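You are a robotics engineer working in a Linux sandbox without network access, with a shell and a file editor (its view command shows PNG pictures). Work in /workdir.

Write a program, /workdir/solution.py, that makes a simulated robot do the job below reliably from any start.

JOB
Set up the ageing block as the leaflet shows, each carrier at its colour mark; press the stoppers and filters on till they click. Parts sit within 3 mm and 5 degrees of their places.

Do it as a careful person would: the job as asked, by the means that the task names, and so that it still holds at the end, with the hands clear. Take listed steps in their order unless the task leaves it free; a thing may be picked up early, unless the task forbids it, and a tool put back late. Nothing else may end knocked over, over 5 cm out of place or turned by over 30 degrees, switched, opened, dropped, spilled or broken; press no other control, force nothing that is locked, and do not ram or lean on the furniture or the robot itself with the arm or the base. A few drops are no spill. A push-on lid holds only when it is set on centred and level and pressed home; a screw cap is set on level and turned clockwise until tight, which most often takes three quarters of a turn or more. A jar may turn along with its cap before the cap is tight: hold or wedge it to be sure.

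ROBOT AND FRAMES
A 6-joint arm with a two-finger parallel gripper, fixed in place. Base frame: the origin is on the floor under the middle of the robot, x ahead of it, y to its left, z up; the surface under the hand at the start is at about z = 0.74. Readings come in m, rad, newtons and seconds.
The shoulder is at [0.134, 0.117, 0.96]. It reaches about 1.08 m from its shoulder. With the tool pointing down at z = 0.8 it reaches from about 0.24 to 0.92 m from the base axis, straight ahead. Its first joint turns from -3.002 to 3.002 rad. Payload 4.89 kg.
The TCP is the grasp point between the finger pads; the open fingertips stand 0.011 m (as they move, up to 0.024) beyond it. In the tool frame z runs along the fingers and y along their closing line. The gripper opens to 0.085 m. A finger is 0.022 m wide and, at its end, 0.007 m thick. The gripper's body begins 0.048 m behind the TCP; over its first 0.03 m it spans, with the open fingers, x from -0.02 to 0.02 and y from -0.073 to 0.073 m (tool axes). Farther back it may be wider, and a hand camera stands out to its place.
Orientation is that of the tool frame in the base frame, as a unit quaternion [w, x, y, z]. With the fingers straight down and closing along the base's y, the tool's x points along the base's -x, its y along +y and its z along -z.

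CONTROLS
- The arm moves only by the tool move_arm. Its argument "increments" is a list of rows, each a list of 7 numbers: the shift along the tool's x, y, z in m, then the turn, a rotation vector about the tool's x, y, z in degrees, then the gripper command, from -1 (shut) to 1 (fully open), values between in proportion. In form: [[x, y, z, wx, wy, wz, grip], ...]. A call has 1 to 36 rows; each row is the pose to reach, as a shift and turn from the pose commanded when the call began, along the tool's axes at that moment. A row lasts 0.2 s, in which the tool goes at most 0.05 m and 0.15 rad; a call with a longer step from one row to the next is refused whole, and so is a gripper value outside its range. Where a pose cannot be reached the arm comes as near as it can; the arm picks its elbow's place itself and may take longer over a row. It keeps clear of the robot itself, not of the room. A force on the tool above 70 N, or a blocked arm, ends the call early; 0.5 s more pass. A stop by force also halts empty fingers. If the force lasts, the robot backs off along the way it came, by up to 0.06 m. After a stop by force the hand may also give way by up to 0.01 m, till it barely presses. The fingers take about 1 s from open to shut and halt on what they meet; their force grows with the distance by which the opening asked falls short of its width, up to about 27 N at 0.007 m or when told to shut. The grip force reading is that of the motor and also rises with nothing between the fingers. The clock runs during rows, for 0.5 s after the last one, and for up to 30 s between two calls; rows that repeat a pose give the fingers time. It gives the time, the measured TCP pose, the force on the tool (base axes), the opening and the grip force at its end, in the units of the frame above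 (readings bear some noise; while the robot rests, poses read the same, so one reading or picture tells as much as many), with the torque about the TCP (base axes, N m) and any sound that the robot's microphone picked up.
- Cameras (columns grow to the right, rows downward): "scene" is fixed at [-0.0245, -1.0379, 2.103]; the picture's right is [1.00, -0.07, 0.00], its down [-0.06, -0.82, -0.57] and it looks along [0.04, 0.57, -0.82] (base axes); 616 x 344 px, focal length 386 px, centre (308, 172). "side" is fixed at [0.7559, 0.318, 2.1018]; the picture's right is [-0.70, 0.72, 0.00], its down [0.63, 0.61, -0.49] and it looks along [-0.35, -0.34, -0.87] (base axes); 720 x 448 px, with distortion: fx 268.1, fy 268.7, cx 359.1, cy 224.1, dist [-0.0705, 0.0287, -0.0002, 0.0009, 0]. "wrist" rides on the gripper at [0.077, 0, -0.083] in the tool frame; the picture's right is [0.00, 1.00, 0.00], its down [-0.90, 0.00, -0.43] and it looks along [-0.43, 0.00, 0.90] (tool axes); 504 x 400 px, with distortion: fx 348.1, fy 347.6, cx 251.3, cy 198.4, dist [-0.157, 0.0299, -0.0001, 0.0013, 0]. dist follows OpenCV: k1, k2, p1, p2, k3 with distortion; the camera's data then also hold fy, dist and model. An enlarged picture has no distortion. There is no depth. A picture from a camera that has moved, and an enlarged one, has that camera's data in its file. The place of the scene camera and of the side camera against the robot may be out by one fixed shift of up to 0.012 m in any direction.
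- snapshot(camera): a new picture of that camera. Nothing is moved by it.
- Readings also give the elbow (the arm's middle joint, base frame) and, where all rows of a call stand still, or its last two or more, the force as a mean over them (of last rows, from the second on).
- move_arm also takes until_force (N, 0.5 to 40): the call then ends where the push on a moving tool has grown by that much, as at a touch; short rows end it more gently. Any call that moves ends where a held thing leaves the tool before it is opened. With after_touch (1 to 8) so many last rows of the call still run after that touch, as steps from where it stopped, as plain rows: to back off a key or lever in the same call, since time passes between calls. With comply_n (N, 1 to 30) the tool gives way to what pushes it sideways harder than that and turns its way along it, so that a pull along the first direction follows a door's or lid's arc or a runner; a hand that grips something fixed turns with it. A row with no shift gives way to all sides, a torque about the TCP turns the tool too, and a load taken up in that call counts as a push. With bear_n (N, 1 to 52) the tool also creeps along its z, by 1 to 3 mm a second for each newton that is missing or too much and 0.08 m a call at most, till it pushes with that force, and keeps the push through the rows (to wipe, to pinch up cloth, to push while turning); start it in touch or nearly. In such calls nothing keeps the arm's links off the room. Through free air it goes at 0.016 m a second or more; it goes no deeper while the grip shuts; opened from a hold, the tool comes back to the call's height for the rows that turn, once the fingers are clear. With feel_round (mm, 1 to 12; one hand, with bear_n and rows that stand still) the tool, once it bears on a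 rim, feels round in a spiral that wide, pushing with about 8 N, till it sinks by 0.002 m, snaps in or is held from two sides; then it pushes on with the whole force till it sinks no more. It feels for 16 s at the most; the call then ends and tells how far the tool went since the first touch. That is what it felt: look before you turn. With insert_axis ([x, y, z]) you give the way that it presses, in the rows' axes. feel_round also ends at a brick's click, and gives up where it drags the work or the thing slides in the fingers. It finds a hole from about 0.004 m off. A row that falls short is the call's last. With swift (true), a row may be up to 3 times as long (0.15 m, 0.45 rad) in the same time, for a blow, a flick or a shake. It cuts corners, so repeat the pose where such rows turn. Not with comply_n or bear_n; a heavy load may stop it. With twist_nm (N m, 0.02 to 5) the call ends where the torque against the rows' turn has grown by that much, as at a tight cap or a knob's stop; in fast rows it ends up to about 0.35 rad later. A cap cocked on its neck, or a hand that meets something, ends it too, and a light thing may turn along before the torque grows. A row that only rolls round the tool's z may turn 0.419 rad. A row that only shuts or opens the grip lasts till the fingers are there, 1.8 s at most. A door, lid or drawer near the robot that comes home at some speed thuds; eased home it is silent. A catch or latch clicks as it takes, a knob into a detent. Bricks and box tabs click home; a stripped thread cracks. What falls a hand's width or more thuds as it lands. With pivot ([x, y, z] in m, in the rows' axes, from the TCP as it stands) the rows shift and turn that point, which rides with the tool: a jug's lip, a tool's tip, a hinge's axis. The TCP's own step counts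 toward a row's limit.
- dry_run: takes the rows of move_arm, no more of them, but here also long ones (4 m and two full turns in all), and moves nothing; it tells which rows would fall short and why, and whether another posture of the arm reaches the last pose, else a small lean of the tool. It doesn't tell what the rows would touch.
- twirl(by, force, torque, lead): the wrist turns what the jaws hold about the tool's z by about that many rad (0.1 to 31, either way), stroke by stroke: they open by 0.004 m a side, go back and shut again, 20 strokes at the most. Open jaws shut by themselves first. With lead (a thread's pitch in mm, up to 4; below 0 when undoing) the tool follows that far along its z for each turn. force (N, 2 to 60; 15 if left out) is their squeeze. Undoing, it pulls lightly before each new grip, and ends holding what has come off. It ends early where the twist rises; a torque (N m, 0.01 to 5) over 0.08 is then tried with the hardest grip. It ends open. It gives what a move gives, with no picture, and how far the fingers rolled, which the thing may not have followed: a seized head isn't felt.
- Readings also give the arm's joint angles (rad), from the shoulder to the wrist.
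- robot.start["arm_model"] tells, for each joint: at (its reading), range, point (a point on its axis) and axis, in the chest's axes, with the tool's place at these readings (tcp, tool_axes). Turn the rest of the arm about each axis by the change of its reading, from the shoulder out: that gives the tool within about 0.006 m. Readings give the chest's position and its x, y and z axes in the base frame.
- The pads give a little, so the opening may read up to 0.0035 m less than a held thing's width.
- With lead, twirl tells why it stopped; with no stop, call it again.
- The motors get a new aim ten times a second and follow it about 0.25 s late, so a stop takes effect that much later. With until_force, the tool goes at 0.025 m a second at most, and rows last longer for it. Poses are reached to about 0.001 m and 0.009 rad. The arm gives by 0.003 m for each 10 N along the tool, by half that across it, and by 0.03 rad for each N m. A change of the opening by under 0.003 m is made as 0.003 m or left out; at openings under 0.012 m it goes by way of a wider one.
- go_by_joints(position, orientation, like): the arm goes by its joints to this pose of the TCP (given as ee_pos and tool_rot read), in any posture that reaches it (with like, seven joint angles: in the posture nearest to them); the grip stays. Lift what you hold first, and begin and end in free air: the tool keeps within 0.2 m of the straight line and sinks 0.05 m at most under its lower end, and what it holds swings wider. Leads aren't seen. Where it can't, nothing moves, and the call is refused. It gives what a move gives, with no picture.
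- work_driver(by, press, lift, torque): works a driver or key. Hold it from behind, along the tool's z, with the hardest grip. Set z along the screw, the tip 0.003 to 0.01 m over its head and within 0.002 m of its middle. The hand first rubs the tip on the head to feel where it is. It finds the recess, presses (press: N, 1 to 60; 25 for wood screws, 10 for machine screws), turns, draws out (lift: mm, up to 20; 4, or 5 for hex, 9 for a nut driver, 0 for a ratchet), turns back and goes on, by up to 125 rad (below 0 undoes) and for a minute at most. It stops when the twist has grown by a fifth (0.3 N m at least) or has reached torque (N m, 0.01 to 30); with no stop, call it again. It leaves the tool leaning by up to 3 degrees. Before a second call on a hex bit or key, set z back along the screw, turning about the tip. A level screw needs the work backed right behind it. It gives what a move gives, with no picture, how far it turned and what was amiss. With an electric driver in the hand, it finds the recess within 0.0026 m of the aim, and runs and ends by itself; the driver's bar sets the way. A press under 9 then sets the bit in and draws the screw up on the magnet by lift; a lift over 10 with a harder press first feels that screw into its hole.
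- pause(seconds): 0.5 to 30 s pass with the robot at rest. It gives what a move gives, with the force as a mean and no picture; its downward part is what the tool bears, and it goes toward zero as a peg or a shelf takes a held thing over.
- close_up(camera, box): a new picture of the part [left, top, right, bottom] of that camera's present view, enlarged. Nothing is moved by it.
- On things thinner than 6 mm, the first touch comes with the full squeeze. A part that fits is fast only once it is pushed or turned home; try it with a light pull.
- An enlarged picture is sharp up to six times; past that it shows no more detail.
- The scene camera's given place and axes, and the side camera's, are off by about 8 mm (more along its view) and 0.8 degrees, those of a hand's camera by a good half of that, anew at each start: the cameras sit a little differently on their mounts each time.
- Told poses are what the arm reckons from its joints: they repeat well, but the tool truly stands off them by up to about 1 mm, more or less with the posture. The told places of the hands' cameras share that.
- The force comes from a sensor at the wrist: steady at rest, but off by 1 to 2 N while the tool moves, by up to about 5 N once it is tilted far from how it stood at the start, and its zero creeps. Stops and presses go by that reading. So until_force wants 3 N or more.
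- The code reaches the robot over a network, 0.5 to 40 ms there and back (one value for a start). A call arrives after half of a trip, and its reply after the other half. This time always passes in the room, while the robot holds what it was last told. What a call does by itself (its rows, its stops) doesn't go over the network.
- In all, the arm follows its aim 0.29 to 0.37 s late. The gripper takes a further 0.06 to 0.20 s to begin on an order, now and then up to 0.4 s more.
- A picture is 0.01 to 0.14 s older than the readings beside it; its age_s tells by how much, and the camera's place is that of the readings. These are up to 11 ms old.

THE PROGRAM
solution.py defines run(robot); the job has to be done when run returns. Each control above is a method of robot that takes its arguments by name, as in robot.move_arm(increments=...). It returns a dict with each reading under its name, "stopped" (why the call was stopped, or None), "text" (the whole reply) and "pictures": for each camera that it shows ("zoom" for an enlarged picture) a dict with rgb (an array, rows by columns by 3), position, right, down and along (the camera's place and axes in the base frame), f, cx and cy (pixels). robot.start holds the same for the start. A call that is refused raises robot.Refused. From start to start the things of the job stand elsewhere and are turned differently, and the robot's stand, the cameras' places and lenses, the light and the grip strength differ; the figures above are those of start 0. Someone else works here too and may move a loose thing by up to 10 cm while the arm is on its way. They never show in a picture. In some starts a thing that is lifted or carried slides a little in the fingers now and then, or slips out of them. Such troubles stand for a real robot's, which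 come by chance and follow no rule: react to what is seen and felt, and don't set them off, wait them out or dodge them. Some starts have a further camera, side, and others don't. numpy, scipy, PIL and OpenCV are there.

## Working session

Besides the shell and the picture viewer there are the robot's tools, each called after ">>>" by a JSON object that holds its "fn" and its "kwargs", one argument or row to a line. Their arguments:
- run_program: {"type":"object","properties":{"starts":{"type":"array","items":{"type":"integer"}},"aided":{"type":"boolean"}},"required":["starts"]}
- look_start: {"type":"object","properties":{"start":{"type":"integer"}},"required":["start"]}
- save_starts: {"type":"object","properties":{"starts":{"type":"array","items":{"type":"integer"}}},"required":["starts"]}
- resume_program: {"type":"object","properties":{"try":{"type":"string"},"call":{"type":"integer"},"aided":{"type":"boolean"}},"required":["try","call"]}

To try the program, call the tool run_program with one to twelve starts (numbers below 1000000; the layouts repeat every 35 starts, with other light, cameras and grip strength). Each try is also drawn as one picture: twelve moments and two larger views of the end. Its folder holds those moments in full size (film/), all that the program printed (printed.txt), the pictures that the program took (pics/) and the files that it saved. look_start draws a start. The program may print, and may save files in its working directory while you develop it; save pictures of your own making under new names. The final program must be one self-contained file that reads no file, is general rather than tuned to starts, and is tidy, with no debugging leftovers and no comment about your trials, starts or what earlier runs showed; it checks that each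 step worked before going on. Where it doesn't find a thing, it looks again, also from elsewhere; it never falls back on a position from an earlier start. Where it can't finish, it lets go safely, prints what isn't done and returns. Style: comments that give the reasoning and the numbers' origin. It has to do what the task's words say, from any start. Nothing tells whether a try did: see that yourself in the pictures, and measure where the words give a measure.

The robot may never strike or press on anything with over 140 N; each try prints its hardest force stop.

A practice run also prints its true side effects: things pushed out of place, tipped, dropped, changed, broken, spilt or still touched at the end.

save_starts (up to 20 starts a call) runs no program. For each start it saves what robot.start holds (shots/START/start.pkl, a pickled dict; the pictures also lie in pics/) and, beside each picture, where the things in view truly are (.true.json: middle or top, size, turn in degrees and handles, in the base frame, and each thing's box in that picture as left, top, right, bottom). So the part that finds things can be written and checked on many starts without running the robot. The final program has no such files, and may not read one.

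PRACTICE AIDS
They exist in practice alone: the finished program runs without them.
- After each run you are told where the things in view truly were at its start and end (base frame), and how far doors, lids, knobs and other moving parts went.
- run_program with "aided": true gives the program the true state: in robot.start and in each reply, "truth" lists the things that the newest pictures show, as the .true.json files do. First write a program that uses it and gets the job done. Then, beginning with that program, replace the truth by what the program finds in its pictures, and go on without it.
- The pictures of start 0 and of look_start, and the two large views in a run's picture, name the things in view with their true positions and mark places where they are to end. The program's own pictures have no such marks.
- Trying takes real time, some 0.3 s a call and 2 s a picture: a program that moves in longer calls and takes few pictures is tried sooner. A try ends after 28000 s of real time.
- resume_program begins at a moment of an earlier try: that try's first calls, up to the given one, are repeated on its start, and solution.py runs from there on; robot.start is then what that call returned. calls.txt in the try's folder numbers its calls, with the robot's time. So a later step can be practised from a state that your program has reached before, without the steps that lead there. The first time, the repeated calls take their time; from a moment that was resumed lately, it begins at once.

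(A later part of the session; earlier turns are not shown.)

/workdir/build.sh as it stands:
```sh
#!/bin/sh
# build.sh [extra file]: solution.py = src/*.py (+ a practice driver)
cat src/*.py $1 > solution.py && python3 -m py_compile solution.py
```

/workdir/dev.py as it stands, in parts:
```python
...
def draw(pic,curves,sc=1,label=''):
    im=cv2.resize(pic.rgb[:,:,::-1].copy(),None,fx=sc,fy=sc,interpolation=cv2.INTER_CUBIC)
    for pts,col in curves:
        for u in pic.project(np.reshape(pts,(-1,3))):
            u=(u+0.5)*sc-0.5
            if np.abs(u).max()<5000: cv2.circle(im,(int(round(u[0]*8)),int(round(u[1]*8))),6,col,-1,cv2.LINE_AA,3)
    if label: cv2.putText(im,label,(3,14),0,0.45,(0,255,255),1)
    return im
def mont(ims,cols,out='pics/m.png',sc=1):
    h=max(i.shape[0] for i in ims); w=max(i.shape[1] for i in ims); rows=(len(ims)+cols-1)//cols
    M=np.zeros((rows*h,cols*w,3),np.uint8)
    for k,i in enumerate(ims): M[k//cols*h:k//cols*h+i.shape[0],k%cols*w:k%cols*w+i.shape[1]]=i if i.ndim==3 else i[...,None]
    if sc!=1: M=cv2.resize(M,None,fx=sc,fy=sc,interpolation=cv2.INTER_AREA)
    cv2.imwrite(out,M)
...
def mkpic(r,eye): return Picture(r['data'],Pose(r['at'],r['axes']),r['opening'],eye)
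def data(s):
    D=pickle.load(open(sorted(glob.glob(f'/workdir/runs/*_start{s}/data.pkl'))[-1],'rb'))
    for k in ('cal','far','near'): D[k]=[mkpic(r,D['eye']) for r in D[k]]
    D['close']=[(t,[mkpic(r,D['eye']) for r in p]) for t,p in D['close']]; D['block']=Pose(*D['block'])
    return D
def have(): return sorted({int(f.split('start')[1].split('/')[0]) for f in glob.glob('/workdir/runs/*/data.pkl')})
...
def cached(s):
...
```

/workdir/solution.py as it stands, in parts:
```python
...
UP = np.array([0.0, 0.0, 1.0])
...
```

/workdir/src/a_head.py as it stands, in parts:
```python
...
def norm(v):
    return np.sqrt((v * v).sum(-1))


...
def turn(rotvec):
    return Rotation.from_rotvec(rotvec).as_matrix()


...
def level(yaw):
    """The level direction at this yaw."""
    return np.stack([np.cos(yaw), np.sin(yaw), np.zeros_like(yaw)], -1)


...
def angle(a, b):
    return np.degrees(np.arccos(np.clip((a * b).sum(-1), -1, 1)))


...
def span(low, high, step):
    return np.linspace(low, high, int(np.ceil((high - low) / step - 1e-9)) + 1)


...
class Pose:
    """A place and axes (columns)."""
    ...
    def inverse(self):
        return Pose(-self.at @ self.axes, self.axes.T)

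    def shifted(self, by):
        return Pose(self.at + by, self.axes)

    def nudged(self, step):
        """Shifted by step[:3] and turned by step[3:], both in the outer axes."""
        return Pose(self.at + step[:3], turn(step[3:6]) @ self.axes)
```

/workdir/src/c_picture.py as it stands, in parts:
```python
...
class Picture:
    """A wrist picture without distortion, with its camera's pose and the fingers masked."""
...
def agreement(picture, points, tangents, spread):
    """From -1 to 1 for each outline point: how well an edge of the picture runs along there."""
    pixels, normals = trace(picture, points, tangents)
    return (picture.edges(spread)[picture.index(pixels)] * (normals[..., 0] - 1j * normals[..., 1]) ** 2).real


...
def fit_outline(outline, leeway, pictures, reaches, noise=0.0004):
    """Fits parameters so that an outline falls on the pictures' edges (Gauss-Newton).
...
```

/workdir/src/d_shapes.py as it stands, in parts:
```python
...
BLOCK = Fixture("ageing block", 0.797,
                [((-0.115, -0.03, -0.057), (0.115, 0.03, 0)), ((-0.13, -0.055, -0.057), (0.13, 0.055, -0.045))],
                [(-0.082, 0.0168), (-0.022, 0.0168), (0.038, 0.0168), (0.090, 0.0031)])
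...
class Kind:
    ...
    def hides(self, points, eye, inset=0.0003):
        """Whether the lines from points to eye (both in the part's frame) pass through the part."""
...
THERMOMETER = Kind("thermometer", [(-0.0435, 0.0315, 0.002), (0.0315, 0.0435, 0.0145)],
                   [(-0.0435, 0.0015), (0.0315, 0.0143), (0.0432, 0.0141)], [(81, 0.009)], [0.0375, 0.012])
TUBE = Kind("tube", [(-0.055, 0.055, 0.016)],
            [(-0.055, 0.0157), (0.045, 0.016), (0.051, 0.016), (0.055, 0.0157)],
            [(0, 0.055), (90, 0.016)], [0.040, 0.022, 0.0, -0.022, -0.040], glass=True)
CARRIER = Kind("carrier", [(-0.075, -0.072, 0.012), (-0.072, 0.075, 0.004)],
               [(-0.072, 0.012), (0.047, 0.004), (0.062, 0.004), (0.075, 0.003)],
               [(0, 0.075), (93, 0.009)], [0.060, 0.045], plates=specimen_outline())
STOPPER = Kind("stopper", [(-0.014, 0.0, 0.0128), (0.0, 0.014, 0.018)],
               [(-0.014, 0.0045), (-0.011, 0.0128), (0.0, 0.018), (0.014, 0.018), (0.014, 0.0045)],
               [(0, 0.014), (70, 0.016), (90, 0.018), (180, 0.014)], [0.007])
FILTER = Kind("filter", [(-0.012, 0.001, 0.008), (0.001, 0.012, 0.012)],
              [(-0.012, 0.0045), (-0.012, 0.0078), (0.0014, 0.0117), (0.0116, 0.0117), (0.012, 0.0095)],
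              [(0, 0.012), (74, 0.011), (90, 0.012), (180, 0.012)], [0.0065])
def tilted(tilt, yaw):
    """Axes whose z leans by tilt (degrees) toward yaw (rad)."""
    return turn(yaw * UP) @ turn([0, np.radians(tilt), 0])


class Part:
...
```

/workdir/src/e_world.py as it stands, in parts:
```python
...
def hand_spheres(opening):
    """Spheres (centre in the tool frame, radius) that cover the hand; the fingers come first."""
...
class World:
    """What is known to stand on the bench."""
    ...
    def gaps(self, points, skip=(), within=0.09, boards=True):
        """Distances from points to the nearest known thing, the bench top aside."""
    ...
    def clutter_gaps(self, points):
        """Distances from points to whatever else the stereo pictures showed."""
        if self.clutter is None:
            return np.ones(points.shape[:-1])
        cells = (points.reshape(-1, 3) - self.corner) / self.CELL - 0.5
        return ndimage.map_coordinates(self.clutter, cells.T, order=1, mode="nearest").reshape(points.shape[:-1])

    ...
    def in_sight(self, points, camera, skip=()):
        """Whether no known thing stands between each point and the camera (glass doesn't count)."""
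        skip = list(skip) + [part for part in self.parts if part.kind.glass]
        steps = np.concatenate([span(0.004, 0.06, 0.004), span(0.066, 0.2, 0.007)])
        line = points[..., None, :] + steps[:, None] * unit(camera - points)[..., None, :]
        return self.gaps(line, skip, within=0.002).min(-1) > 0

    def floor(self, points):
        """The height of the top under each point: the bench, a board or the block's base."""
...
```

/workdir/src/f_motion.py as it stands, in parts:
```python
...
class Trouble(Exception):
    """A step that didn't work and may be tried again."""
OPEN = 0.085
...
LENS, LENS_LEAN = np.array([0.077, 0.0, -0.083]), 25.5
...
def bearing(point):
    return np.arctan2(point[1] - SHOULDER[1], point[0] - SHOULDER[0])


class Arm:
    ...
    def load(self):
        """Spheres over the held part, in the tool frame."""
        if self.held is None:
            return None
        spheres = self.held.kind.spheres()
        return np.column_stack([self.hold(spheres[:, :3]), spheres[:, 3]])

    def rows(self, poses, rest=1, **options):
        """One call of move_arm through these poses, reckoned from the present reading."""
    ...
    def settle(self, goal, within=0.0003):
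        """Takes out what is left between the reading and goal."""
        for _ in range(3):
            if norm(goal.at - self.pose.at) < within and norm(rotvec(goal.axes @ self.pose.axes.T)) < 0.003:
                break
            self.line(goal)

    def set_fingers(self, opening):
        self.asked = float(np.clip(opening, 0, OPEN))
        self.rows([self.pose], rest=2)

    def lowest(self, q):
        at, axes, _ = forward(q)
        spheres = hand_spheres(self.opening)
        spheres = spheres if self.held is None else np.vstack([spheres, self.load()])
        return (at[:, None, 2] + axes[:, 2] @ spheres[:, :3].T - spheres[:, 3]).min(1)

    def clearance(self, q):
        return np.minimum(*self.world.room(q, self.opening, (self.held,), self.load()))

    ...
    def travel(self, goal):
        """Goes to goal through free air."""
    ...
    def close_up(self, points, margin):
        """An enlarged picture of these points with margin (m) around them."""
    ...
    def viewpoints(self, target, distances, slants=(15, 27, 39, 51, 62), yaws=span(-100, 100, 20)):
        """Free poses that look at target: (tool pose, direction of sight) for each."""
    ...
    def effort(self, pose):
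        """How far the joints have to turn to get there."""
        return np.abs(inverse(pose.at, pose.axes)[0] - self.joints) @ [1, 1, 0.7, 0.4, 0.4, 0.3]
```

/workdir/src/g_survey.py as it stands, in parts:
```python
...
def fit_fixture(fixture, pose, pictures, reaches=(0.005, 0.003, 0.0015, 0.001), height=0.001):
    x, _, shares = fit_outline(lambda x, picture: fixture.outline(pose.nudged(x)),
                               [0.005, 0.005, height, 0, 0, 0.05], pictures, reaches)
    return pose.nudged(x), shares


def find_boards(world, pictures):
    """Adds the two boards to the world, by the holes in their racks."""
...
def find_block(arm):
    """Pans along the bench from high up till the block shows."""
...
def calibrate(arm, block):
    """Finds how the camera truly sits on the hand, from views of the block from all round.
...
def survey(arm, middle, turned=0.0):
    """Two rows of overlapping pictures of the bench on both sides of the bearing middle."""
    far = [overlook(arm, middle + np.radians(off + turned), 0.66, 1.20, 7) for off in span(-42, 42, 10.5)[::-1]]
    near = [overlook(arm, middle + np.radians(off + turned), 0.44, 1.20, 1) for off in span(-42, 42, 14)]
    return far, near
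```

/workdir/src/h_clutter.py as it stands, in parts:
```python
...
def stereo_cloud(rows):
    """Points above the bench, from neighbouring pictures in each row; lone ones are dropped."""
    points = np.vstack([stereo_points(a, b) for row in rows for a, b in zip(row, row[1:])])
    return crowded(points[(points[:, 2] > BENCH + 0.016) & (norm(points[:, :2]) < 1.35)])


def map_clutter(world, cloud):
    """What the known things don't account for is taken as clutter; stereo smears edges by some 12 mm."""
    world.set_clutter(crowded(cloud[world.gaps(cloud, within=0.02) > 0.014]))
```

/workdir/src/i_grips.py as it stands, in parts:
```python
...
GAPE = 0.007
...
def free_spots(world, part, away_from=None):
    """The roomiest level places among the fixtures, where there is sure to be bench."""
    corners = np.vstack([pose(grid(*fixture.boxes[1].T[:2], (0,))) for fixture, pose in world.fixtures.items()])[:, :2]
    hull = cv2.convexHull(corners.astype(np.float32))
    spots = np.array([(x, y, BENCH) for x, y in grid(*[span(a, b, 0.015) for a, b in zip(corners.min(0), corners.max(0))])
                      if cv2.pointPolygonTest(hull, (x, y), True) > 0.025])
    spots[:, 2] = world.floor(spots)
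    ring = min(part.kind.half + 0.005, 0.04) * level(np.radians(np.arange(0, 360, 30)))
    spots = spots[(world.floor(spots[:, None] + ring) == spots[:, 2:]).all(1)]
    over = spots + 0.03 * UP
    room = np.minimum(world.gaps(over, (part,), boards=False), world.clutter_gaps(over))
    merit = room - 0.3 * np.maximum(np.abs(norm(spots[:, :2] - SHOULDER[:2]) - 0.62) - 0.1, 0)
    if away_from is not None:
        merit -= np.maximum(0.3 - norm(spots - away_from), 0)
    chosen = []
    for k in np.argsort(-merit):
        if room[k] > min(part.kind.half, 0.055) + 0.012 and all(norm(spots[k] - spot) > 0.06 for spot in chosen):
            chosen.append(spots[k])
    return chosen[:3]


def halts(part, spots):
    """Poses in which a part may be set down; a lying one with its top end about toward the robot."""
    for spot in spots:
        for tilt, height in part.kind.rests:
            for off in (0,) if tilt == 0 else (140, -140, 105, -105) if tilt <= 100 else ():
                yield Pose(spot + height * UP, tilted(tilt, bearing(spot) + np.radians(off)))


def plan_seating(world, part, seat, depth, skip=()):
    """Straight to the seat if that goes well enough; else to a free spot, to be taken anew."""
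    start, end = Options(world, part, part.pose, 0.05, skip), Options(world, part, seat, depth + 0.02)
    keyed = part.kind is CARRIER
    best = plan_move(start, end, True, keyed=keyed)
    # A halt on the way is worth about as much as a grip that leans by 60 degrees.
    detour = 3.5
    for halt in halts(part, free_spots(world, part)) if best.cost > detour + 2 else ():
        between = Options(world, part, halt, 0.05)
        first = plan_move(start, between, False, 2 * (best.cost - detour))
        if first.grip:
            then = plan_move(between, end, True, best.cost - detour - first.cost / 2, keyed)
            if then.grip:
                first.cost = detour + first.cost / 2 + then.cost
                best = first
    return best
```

View /workdir/pics/m.png

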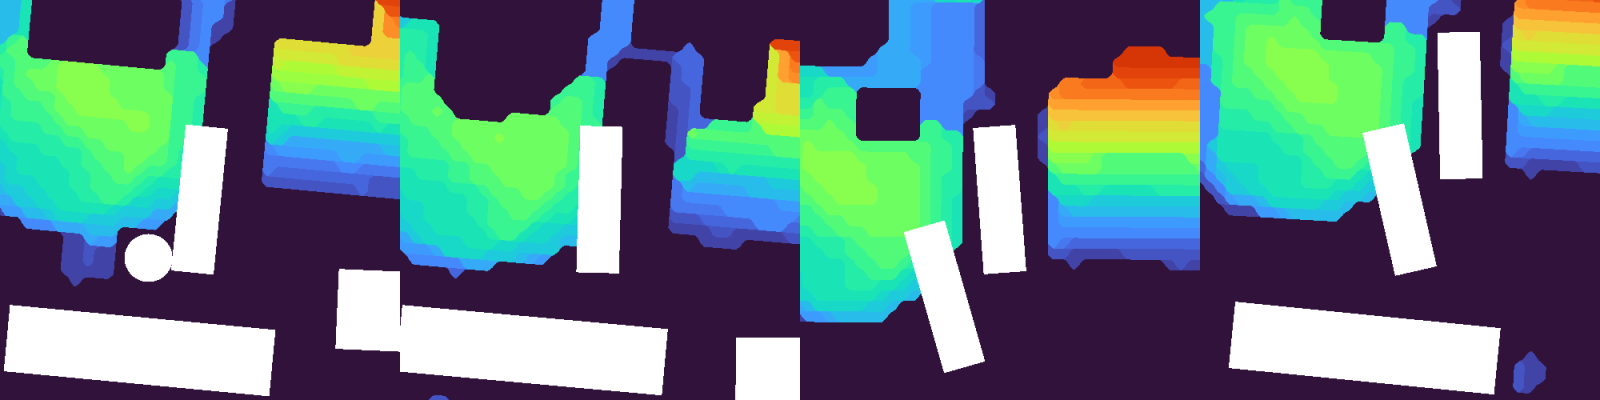

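```bash
cd /workdir
python3 - <<'E'
p='/workdir/src/i_grips.py'; s=open(p).read()
s=s.replace('''        if room[k] > min(part.kind.half, 0.055) + 0.012 and all(norm(spots[k] - spot) > 0.06 for spot in chosen):
            chosen.append(spots[k])
    return chosen[:3]
''','''        if len(chosen) < 3 and all(norm(spots[k] - spot) > 0.06 for spot in chosen):
            chosen.append(spots[k])
    return chosen
''')
s=s.replace('''def halts(part, spots):
    """Poses in which a part may be set down; a lying one with its top end about toward the robot."""
    for spot in spots:
        for tilt, height in part.kind.rests:
            for off in (0,) if tilt == 0 else (140, -140, 105, -105) if tilt <= 100 else ():
                yield Pose(spot + height * UP, tilted(tilt, bearing(spot) + np.radians(off)))
''','''def halts(world, part, most_tilt=100, away_from=None):
    """Free poses in which a part may be set down; a lying one with its top end about toward the robot."""
    spheres = part.kind.spheres()
    for spot in free_spots(world, part, away_from):
        for tilt, height in part.kind.rests:
            for off in () if tilt > most_tilt else (140, -140, 105, -105) if tilt % 180 else (0,):
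                pose = Pose(spot + height * UP, tilted(tilt, bearing(spot) + np.radians(off)))
                centres = pose(spheres[:, :3])
                room = np.minimum(world.gaps(centres, (part,), boards=False), world.clutter_gaps(centres))
                if (room - spheres[:, 3]).min() > 0.012 and world.floor(centres).max() <= spot[2]:
                    yield pose
''')
s=s.replace("for halt in halts(part, free_spots(world, part)) if","for halt in halts(world, part) if")
open(p,'w').write(s)
p='/workdir/src/f_motion.py'; s=open(p).read()
s=s.replace('''        self.asked = float(np.clip(opening, 0, OPEN))
        self.rows([self.pose], rest=2)''','''        self.asked = float(np.clip(opening, 0, OPEN))
        self.rows([self.pose], rest=2)''')
s=s.replace("        spheres = hand_spheres(self.opening)\n","        spheres = hand_spheres(round(self.opening, 3))\n").replace("self.world.room(q, self.opening,","self.world.room(q, round(self.opening, 3),")
open(p,'w').write(s)
E
cat > src/j_find.py <<'E'


# ---------------------------------------------------------------- finding the parts

def sight_masks(world, kind, pose, pictures, skip):
    """For each picture, which points of a part's outline no other thing hides."""
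    return {picture: world.in_sight(kind.outline(pose, picture.camera.at)[0], picture.camera.at, skip)
            for picture in pictures}


def fit_part(world, part, pose, pictures, reaches, leeway=(0.004, 0.004, 0.003, 0.1, 0.1, 0.1)):
    """The part's pose that fits the pictures best, and each picture's share of edges found."""
    clear = sight_masks(world, part.kind, pose, pictures, (part,))

    def outline(x, picture):
        points, tangents, seen = part.kind.outline(pose.nudged(x), picture.camera.at)
        return points, tangents, seen & clear[picture]

    x, _, shares = fit_outline(outline, leeway, pictures, reaches)
    return pose.nudged(x), shares


def extent(kind, pose):
    """Points round a part, to frame it in a picture."""
    return pose(np.vstack([kind.rims[0][::3], kind.half * UP, -kind.half * UP]))


def close_views(arm, part, pose, count=2):
    """Enlarged pictures of a part at pose, from free directions that lie well apart."""
    points = extent(part.kind, pose)[::4]
    views = arm.viewpoints(pose.at, (0.22, 0.27, 0.33, 0.40))
    if not views:
        raise Trouble(f"the camera can't get a view of the {part}")
    costs = []
    for tool, sight in views:
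        line = pose.at + span(0.1, 0.9, 0.05)[:, None] * (tool(LENS) - pose.at)
        hidden = 1 - arm.world.in_sight(points, tool(LENS), (part,)).mean() + (arm.world.clutter_gaps(line) < 0.01).mean() * 4
        # Seen along its axis a part shows little of its tilt.
        end_on = max(abs(sight @ pose.axis) - 0.85, 0) * 8
        costs.append(4 * hidden + end_on + 4 * norm(tool(LENS) - pose.at) + abs(angle(sight, -UP) - 35) / 50)
    pictures, sights = [], []
    for _ in range(count):
        alike = [sum(max(1 - angle(sight, other) / 45, 0) for other in sights) for _, sight in views]
        efforts = [arm.effort(tool) for tool, _ in views]
        tool, sight = views[np.argmin(np.array(costs) + 4 * np.array(alike) + 0.3 * np.array(efforts))]
        arm.travel(tool)
        pictures.append(arm.close_up(extent(part.kind, pose), 0.012))
        sights.append(sight)
    return pictures
E
cat > drv/phys.py <<'E'


NAMES={'ageing tube':TUBE,'bored stopper':STOPPER,'air filter':FILTER,'dial thermometer':THERMOMETER,'specimen carrier':CARRIER}
import pickle
def run(robot):
    np.set_printoptions(precision=4,suppress=True,linewidth=170)
    world=World(); arm=Arm(robot,world); T={}; LOG=[]
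    oi=Picture.__init__
    def init(s,data,tool,opening,eye):
        oi(s,data,tool,opening,eye); s.raw=dict(data=data,at=tool.at,axes=tool.axes,opening=opening)
    Picture.__init__=init
    class Spy:
        start=robot.start; Refused=robot.Refused
        def __getattr__(s,n):
            def f(**k):
                r=getattr(robot,n)(**k)
                for t in r.get('truth') or []:
                    if 'centre' in t: T[t['name'],tuple(np.round(t['centre'],2))]=t
                return r
            return f
    arm.robot=Spy()
    block=find_block(arm); world.fixtures[BLOCK]=block
    block,cal=calibrate(arm,block); world.fixtures[BLOCK]=block
    far,near=survey(arm,bearing(block.at)); find_boards(world,far+near)
    for t in list(T.values()):
        if t['name'] in NAMES:
            part=Part(NAMES[t['name']],None); best=None
            for dy in ((0,) if t['tilt']<3 else (0,90,180,270)):
                p,sh=fit_part(world,part,Pose(t['centre'],tilted(t['tilt'],np.radians(t['yaw']+dy))),far+near,(.003,.002,.001))
                if best is None or sh.sum()>best[0]: best=sh.sum(),p
            part.pose=best[1]; world.parts.append(part)
    map_clutter(world,stereo_cloud([far,near]))
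    SE={THERMOMETER:(0.0,.045),TUBE:(0.010,.045),CARRIER:(0.033,.107),STOPPER:(0.065,.057),FILTER:(0.107,.013)}
    top={}
    def tell(tag):
        r=arm.reading; p=block.inverse()*arm.pose*arm.hold
        print('  ',tag,p.at,'F',np.round(arm.force,1),r['stopped'],'op',r['opening'],[l for l in r['text'].split('\n') if 'sound' in l or 'felt' in l or 'click' in l])
    for kind in (THERMOMETER,TUBE,CARRIER,STOPPER,FILTER):
        part=[p for p in world.parts if p.kind is kind][0]
        pics=close_views(arm,part,part.pose); part.pose,sh=fit_part(world,part,part.pose,pics,(.003,.002,.001,.0006))
        x=.09 if kind is THERMOMETER else -.022
        seat=Pose(block([x,0,SE[kind][0]]),block.axes); depth=SE[kind][1]
        plan=plan_seating(world,part,seat,depth)
        print(kind.name,part.pose.at,sh,plan.cost,plan.seating,plan.grip.lean)
        arm.set_fingers(plan.grip.width+2*GAPE)
        arm.travel(plan.pick.shifted(.05*UP)); pic0=arm.close_up(extent(kind,part.pose),.01)
        st=arm.line(plan.pick,until_force=5); arm.set_fingers(0)
        arm.held,arm.hold=part,arm.pose.inverse()*Pose(part.pose.at,(plan.pick*plan.grip.hold).axes); part.pose=None
        print('  grip',st,arm.opening,arm.reading['grasp_force'],arm.force,arm.hold.at-plan.grip.hold.at)
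        arm.line(arm.pose.shifted(.05*UP))
        arm.travel(plan.drop.shifted((depth+.02)*UP))
        pic=arm.close_up(extent(kind,arm.pose*arm.hold),.006); tool=arm.pose; hold=arm.hold
        x_,dev,sh=fit_outline(lambda x,p:kind.outline(tool*hold.nudged(x),p.camera.at),[.002,.0005,.002,.01,.05,.01],[pic],(.003,.002,.001,.0005))
        arm.hold=hold.nudged(x_); print('  hold',x_[:3]*1000,np.degrees(x_[3:]),dev[:3]*1000,sh)
        entry=seat((depth-kind.half)*UP)
        pic2=arm.close_up(entry,.03)
        if kind in (THERMOMETER,TUBE):
            b,sh=fit_fixture(BLOCK,block,[pic2],(.002,.001,.0005),height=.0003); tgt=b([x,0,0])
        else:
            under=top[TUBE if kind is CARRIER else CARRIER]
            b,sh=fit_part(world,under,under.pose,[pic2],(.002,.001,.0005),(.001,.001,.0003,.003,.003,.01)); tgt=b(under.kind.half*UP)
        print('  target',(tgt-seat.at)[:2]*1000,sh)
        LOG.append((kind.name,pic0.raw,pic.raw,pic2.raw,(hold.at,hold.axes)))
        now=arm.pose*arm.hold; fix=np.cross(now.axis,UP)
        goal=Pose([tgt[0],tgt[1],seat.at[2]],turn(fix)@now.axes)*arm.hold.inverse()
        arm.line(goal.shifted((depth+.008)*UP)); arm.settle(goal.shifted((depth+.008)*UP)); tell('over')
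        for F in ((4,) if kind not in (STOPPER,FILTER) else (4,6,8,10)):
            st=arm.line(goal.shifted(-.012*UP),step=.004,until_force=F); tell(f'down{F}')
        if kind is FILTER: print(arm.reading['text'], list(arm.reading))
        part.pose=arm.pose*arm.hold; top[kind]=part
        arm.set_fingers(plan.grip.width+2*GAPE); tell('open'); arm.held=None
        arm.line(arm.pose.shifted(.06*UP)); arm.set_fingers(OPEN)
        pics=close_views(arm,part,part.pose); part.pose,sh=fit_part(world,part,part.pose,pics,(.003,.002,.001,.0006))
        print('  seated',(block.inverse()*part.pose).at,angle(part.pose.axis,UP),sh)
        LOG.append((kind.name+' seated',pics[0].raw,pics[1].raw,(part.pose.at,part.pose.axes)))
        pickle.dump((arm.eye,LOG),open('log.pkl','wb'))
E
./build.sh drv/phys.py
```

```text
(no output)
```

>>> {"fn": "run_program", "kwargs": {
  "starts": [4],
  "aided": true
}}

```text
start 4: the program ran to its end; ended at 280 s after 177 calls; force stops 0; side effects: none; picture: runs/012_start4/film.png
truly, at the start (base frame, m): ageing block middle [0.757, 0.198, 0.768], turned -92.0 degrees; ageing tube middle [0.625, 0.223, 0.795], turned -34.0 degrees; specimen carrier middle [0.715, -0.067, 0.823], turned -90.0 degrees; ageing tube middle [0.594, 0.281, 0.795], turned 3.0 degrees; specimen carrier middle [0.715, -0.137, 0.823], turned -90.0 degrees; ageing tube middle [0.558, 0.343, 0.795], turned -124.0 degrees; specimen carrier middle [0.715, 0.003, 0.823], turned -90.0 degrees; dial thermometer middle [0.53, -0.064, 0.749], turned 15.0 degrees; bored stopper middle [0.792, 0.427, 0.754], turned -153.0 degrees; air filter middle [0.845, -0.212, 0.752], turned -160.0 degrees; bored stopper middle [0.664, 0.541, 0.762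], turned 32.0 degrees; air filter middle [0.554, -0.17, 0.752], turned 173.0 degrees; bored stopper middle [0.628, 0.083, 0.754], turned -81.0 degrees; air filter middle [0.856, -0.111, 0.752], turned -49.0 degrees; carrier board middle [0.67, -0.097, 0.759], turned -90.0 degrees; blue plug middle [0.606, -0.301, 0.746], turned 1.0 degrees
truly, at the end (base frame, m): ageing block middle [0.757, 0.198, 0.768], turned -92.0 degrees; ageing tube middle [0.759, 0.221, 0.807], turned -40.0 degrees; specimen carrier middle [0.76, 0.222, 0.831], turned -102.0 degrees; ageing tube middle [0.594, 0.281, 0.795], turned 3.0 degrees; specimen carrier middle [0.715, -0.137, 0.823], turned -90.0 degrees; ageing tube middle [0.558, 0.343, 0.795], turned -124.0 degrees; specimen carrier middle [0.715, 0.003, 0.823], turned -90.0 degrees; dial thermometer middle [0.754, 0.108, 0.796], turned 96.0 degrees; bored stopper middle [0.759, 0.221, 0.863], turned -128.0 degrees; air filter middle [0.76, 0.222, 0.906], turned -129.0 degrees; bored stopper middle [0.664, 0.541, 0.762], turned 32.0 degrees; air filter middle [0.554, -0.17, 0.752], turned 173.0 degrees; bored stopper middle [0.628, 0.083, 0.754], turned -81.0 degrees; air filter middle [0.856, -0.111, 0.752], turned -49.0 degrees; ageing leaflet middle [0.934, 0.183, 0.873], turned -90.0 degrees; tube board middle [0.67, 0.462, 0.759], turned -90.0 degrees
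truly, parts that move: brown kit box right lid wing turns from 90 (shut) to 0 (open) degrees: 0 at the start, 0 to 0 on the way, 0 at the end; brown kit box lid flap turns from 90 (shut) to 0 (open) degrees: 0 at the start, 0 to 0 on the way, 0 at the end
.4] stopped in row 4: the force on the tool changed by as much as was asked; the commanded pose now lies on the row's line, as far along as the tool got op 0.0355 []
   open [-0.0222  0.0013  0.0653] F [-0.4 -0.3  0.3] None op 0.0508 []
  seated [-0.0228  0.0007  0.0668] 0.4250615543859508 [0.9317 0.959 ]
filter [ 0.8448 -0.2125  0.7522] [0.9634 0.9681] 0.0035317084839450005 True 0.0
  grip None 0.0236 26.6 [0.1 0.9 1.1] [-0.0005 -0.0003  0.0001]
  hold [ 0.0877  0.9826 -0.743 ] [ 0.1727 -0.1775  0.0004] [0.6645 0.184  0.8296] [0.8643]
  target [0.9575 0.9859] [0.6763]
   over [-0.0231  0.001   0.1278] F [-0.4  0.3  0.5] None op 0.0236 []
   down4 [-0.0229  0.0013  0.1113] F [-0.1  0.3  2.3] stopped in row 7: the force on the tool changed by as much as was asked; the commanded pose now lies on the row's line, as far along as the tool got op 0.0236 []
   down6 [-0.023   0.0014  0.1114] F [-0.4  0.5  2.5] stopped in row 3: the force on the tool changed by as much as was asked; the commanded pose now lies on the row's line, as far along as the tool got op 0.0236 []
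   down8 [-0.0234  0.0007  0.1112] F [-0.2  0.8  2.3] stopped in row 3: the force on the tool changed by as much as was asked; the commanded pose now lies on the row's line, as far along as the tool got op 0.0236 []
   down10 [-0.0234  0.0008  0.11  ] F [-0.4 -0.3  0.6] stopped in row 4: the force on the tool changed by as much as was asked; the commanded pose now lies on the row's line, as far along as the tool got op 0.0236 []
time: 264.5
ee_pos: [0.7588, 0.2209, 0.9279]
tool_rot: [-0.002, -0.05, 0.999, 0.003]
contact_force: [-0.4, -0.3, 0.6]
moment: [-0.09, 0.11, 0.02]
opening: 0.0236
grasp_force: 26.8
joint angles: [0.12, 0.634, 0.0, 1.281, 1.913, 1.564, 0.019]
elbow: [0.3091, 0.037, 1.3019]
joints allow a turn about the tool's z of: [2.967, -2.967]
chest position: [0.0001, -0.0, 0.9601]
chest axes: [[1.0, 0.0, 0.0], [0.0, 1.0, 0.0], [0.0, 0.0, 1.0]]
heard: snap
stopped in row 4: the force on the tool changed by as much as was asked; the commanded pose now lies on the row's line, as far along as the tool got ['stopped', 'text', 'time', 'ee_pos', 'tool_rot', 'contact_force', 'moment', 'opening', 'grasp_force', 'joint angles', 'elbow', "joints allow a turn about the tool's z of", 'chest position', 'chest axes', 'heard', 'stopped in row 4', 'truth', 'pictures']
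   open [-0.0235  0.0008  0.11  ] F [0.6 0.3 0.4] None op 0.0384 []
  seated [-0.0238  0.0013  0.1094] 0.5870409312040382 [0.9306 0.9228]
```

```bash
cd /workdir && sed 's/the force on the tool changed.*tool got//' runs/012_start4/printed.txt | head -48
```

```text
thermometer [ 0.5298 -0.0646  0.7495] [0.7892 0.9169] 2.9559340094913162 True -30.0
  grip None 0.0283 27.1 [-2.1  0.  -1. ] [-0.      0.0001  0.0007]
  hold [-0.8176  0.7753 -0.8102] [-0.2104 -0.6588  0.1201] [0.4524 0.0957 0.5752] [0.8209]
  target [0.0751 0.2852] [0.9798]
   over [0.0897 0.0002 0.053 ] F [ 0.1 -1.1  0.1] None op 0.0283 []
   down4 [ 0.0902  0.0002 -0.0005] F [ 0.3 -1.1  1.7] stopped in row 16:  op 0.0283 []
   open [ 0.0902  0.0002 -0.0005] F [ 0.3 -1.1  1.1] None op 0.0432 []
  seated [ 0.0904 -0.0021 -0.001 ] 0.8701174080279405 [0.8793 0.8974]
tube [0.6251 0.2232 0.7957] [0.7524 0.7334] 0.005955180996317642 True 0.0
  grip None 0.0307 26.3 [0.1 0.3 0.8] [0.     0.0008 0.0004]
  hold [ 0.4334  0.2611 -1.0027] [ 0.3048 -0.1403  0.0019] [0.216  0.0842 0.2837] [0.6608]
  target [-0.0957  0.1667] [0.9884]
   over [-0.0223 -0.0001  0.0625] F [0.  0.6 0.2] None op 0.0307 []
   down4 [-0.0222  0.0004  0.0113] F [0.  0.4 1.4] stopped in row 16:  op 0.0307 []
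   open [-0.0222  0.0003  0.0113] F [-0.2  0.3  1.2] None op 0.0464 []
  seated [-0.0223  0.0005  0.0109] 0.3362545817854439 [0.6541 0.6945]
carrier [ 0.7145 -0.0667  0.8236] [0.809  0.7751] 0.046441719336150024 True 0.0
  grip None 0.0079 26.8 [0.6 0.2 0.7] [ 0.0001 -0.0003  0.0004]
  hold [0.6983 0.8067 0.037 ] [-0.0796  0.3967 -0.0144] [0.6029 0.0989 0.9863] [0.4174]
  target [ 0.1884 -0.1856] [0.7133]
   over [-0.0224  0.0004  0.1479] F [-0.3  0.3 -0.2] None op 0.0079 []
   down4 [-0.0218  0.0008  0.0345] F [-0.1  0.   1.4] stopped in row 31:  op 0.0079 []
   open [-0.0218  0.0008  0.0345] F [-0.1  0.3  0.7] None op 0.0223 []
  seated [-0.0224  0.0014  0.0345] 0.14819025770116034 [0.5691 0.5139]
stopper [0.7919 0.4273 0.7541] [0.9615 0.9496] 1.4148154455252733 True -15.0
  grip None 0.0307 26.6 [0.  0.  1.9] [0.0005 0.0003 0.0007]
  hold [-0.437  -0.0833 -0.177 ] [ 0.0541 -0.1301 -0.0147] [0.637  0.2706 0.788 ] [0.6669]
  target [0.9879 0.4496] [0.8308]
   over [-0.0219  0.0012  0.1305] F [-0.4 -0.2 -0.3] None op 0.0307 []
   down4 [-0.0222  0.0014  0.0666] F [-0.5 -0.5  0.3] stopped in row 19:  op 0.0355 []
   down6 [-0.0224  0.0013  0.0666] F [-0.7 -0.7  0.8] stopped in row 3:  op 0.0355 []
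   down8 [-0.0225  0.0013  0.0666] F [-0.4 -0.9  1. ] stopped in row 3:  op 0.0355 []
   down10 [-0.0222  0.0015  0.0665] F [-0.5 -0.8  1.4] stopped in row 4:  op 0.0355 []
   open [-0.0222  0.0013  0.0653] F [-0.4 -0.3  0.3] None op 0.0508 []
  seated [-0.0228  0.0007  0.0668] 0.4250615543859508 [0.9317 0.959 ]
filter [ 0.8448 -0.2125  0.7522] [0.9634 0.9681] 0.0035317084839450005 True 0.0
  grip None 0.0236 26.6 [0.1 0.9 1.1] [-0.0005 -0.0003  0.0001]
  hold [ 0.0877  0.9826 -0.743 ] [ 0.1727 -0.1775  0.0004] [0.6645 0.184  0.8296] [0.8643]
  target [0.9575 0.9859] [0.6763]
   over [-0.0231  0.001   0.1278] F [-0.4  0.3  0.5] None op 0.0236 []
   down4 [-0.0229  0.0013  0.1113] F [-0.1  0.3  2.3] stopped in row 7:  op 0.0236 []
   down6 [-0.023   0.0014  0.1114] F [-0.4  0.5  2.5] stopped in row 3:  op 0.0236 []
   down8 [-0.0234  0.0007  0.1112] F [-0.2  0.8  2.3] stopped in row 3:  op 0.0236 []
   down10 [-0.0234  0.0008  0.11  ] F [-0.4 -0.3  0.6] stopped in row 4:  op 0.0236 []
time: 264.5
ee_pos: [0.7588, 0.2209, 0.9279]
tool_rot: [-0.002, -0.05, 0.999, 0.003]
contact_force: [-0.4, -0.3, 0.6]
```

```bash
cd /workdir && cat > t.py <<'E'
from dev import *
eye,L=pickle.load(open('runs/012_start4/log.pkl','rb'))
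ims=[]
for a,b in zip(L[::2],L[1::2]):
    k={k.name:k for k in NAMES.values()}[a[0]]
    p=mkpic(a[2],eye); o=k.outline(p.tool*Pose(*a[4]),p.camera.at)
    q=mkpic(b[1],eye); o2=k.outline(Pose(*b[3]),q.camera.at)
    ims+=[draw(mkpic(a[1],eye),[],1,a[0]),draw(p,[(o[0][o[2]],(0,0,255))]),draw(mkpic(a[3],eye),[]),draw(q,[(o2[0][o2[2]],(0,0,255))])]
mont(ims,4,sc=.8)
E
python3 t.py
```

```text
(no output)
```

View /workdir/pics/m.png

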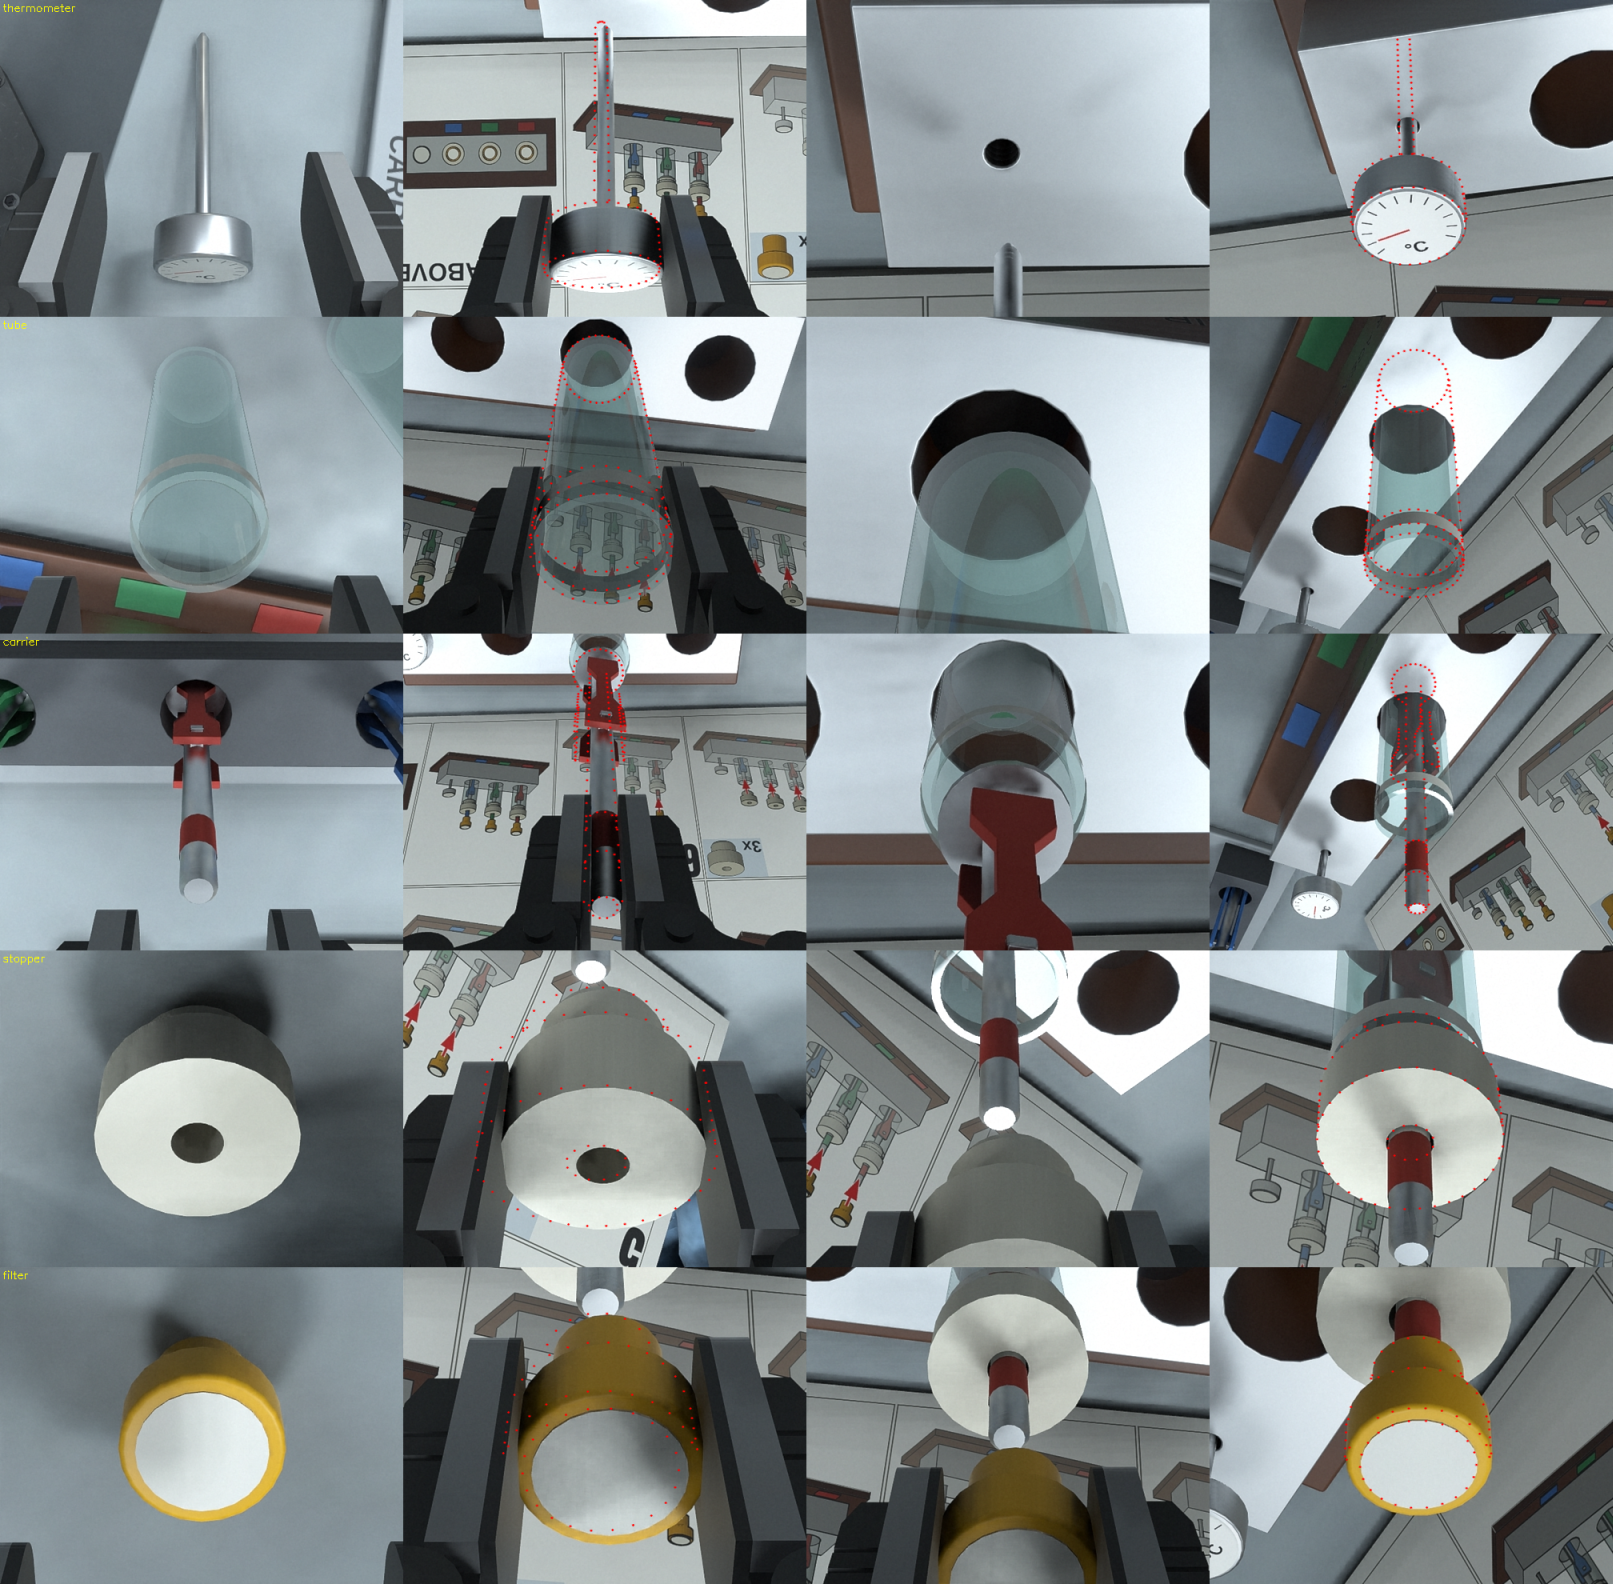

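```bash
cd /workdir
grep -n -i "heard\|snap$" runs/012_start4/calls.txt | head; sed -n 120,123p runs/012_start4/calls.txt | cut -c1-200
cat > t.py <<'E'
from dev import *
acc={}
for s in have()[::2]:
    D=data(s); w,_=cached(s)
    for (t,P),part in zip(D['close'],w.parts):
        k=part.kind
        if k is THERMOMETER: pose=part.pose
        elif t['tilt']<2: pose=Pose([*part.pose.at[:2],w.floor(part.pose.at)+k.half if k is not CARRIER else .823],np.eye(3))
        else: continue
        zs={TUBE:np.r_[span(-.058,-.048,.0002),span(.040,.058,.0002)],CARRIER:span(.040,.078,.0002),THERMOMETER:np.r_[span(-.048,-.038,.0002),span(.028,.047,.0002)]}.get(k,span(-k.half-.002,k.half+.002,.0002))
        rs=span(0,.02,.0002)
        for pic in P:
            e=pose.inverse()(pic.camera.at); a=np.arctan2(e[1],e[0])+np.radians(span(-75,75,10))
            pts=rs[None,:,None,None]*level(a)+zs[:,None,None,None]*UP; tan=np.broadcast_to(level(a+np.pi/2),pts.shape)
            A=agreement(pic,pose(pts),tan@pose.axes.T,0).mean(-1)
            a2=a+np.pi; pts=rs[None,:,None,None]*level(a2)+zs[:,None,None,None]*UP
            B=agreement(pic,pose(pts),tan@pose.axes.T,0).mean(-1)
            acc.setdefault(k,[zs,rs,0,0,0]); acc[k][2]+=A; acc[k][3]+=B; acc[k][4]+=1
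ims=[]
for k,(zs,rs,A,B,n) in acc.items():
    for nm,M in (('near',A/n),('both',(A+B)/2/n)):
        pk=np.argwhere((M==ndimage.maximum_filter(M,7))&(M>.3))
        print(k.name,nm,[(round(zs[i]*1000,1),round(rs[j]*1000,1),round(float(M[i,j]),2)) for i,j in sorted(pk.tolist(),key=lambda p:-M[p[0],p[1]])[:9]])
E
python3 t.py | sed 's/np.float64//g'
```

```text
120 186.5 s close_up
121 188.8 s move_arm
122 188.8 s close_up
123 192.6 s move_arm
filter near [((12.4), (12.0), 0.88), ((12.8), (9.6), 0.79), ((-11.8), (8.0), 0.74), ((2.4), (12.0), 0.69), ((-11.4), (11.2), 0.69)]
filter both [((12.0), (11.8), 0.83), ((12.8), (9.6), 0.79), ((3.4), (12.4), 0.39), ((-12.2), (7.8), 0.36), ((-12.2), (10.8), 0.34)]
thermometer near [((43.8), (13.0), 0.64), ((31.4), (13.8), 0.52), ((-45.8), (0.0), 0.32)]
thermometer both [((43.6), (13.2), 0.43), ((31.4), (13.8), 0.38), ((-45.8), (0.0), 0.32)]
carrier near [((47.2), (4.0), 0.82), ((75.6), (3.0), 0.75), ((60.4), (3.4), 0.61)]
carrier both [((75.6), (3.0), 0.7), ((47.6), (4.2), 0.48)]
tube near [((-53.6), (15.8), 0.8), ((46.4), (16.2), 0.78), ((50.8), (15.8), 0.72), ((56.0), (16.2), 0.62), ((-51.2), (13.2), 0.57), ((47.6), (13.4), 0.48), ((55.8), (14.0), 0.47), ((52.6), (13.8), 0.47), ((45.2), (10.8), 0.43)]
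tube both [((51.6), (16.2), 0.71), ((46.4), (16.2), 0.68), ((55.6), (16.0), 0.64), ((-54.8), (15.2), 0.62), ((-51.0), (13.2), 0.59), ((53.6), (14.6), 0.56), ((55.4), (14.0), 0.56), ((48.8), (14.8), 0.52), ((49.2), (17.4), 0.49)]
stopper near [((14.0), (4.6), 0.76), ((14.0), (18.0), 0.76), ((0.0), (18.0), 0.69), ((-14.4), (16.4), 0.59), ((-13.6), (17.0), 0.59), ((-11.8), (12.6), 0.38)]
stopper both [((14.0), (4.6), 0.76), ((14.0), (18.0), 0.75), ((-0.6), (17.8), 0.35), ((-11.4), (18.0), 0.31)]
```

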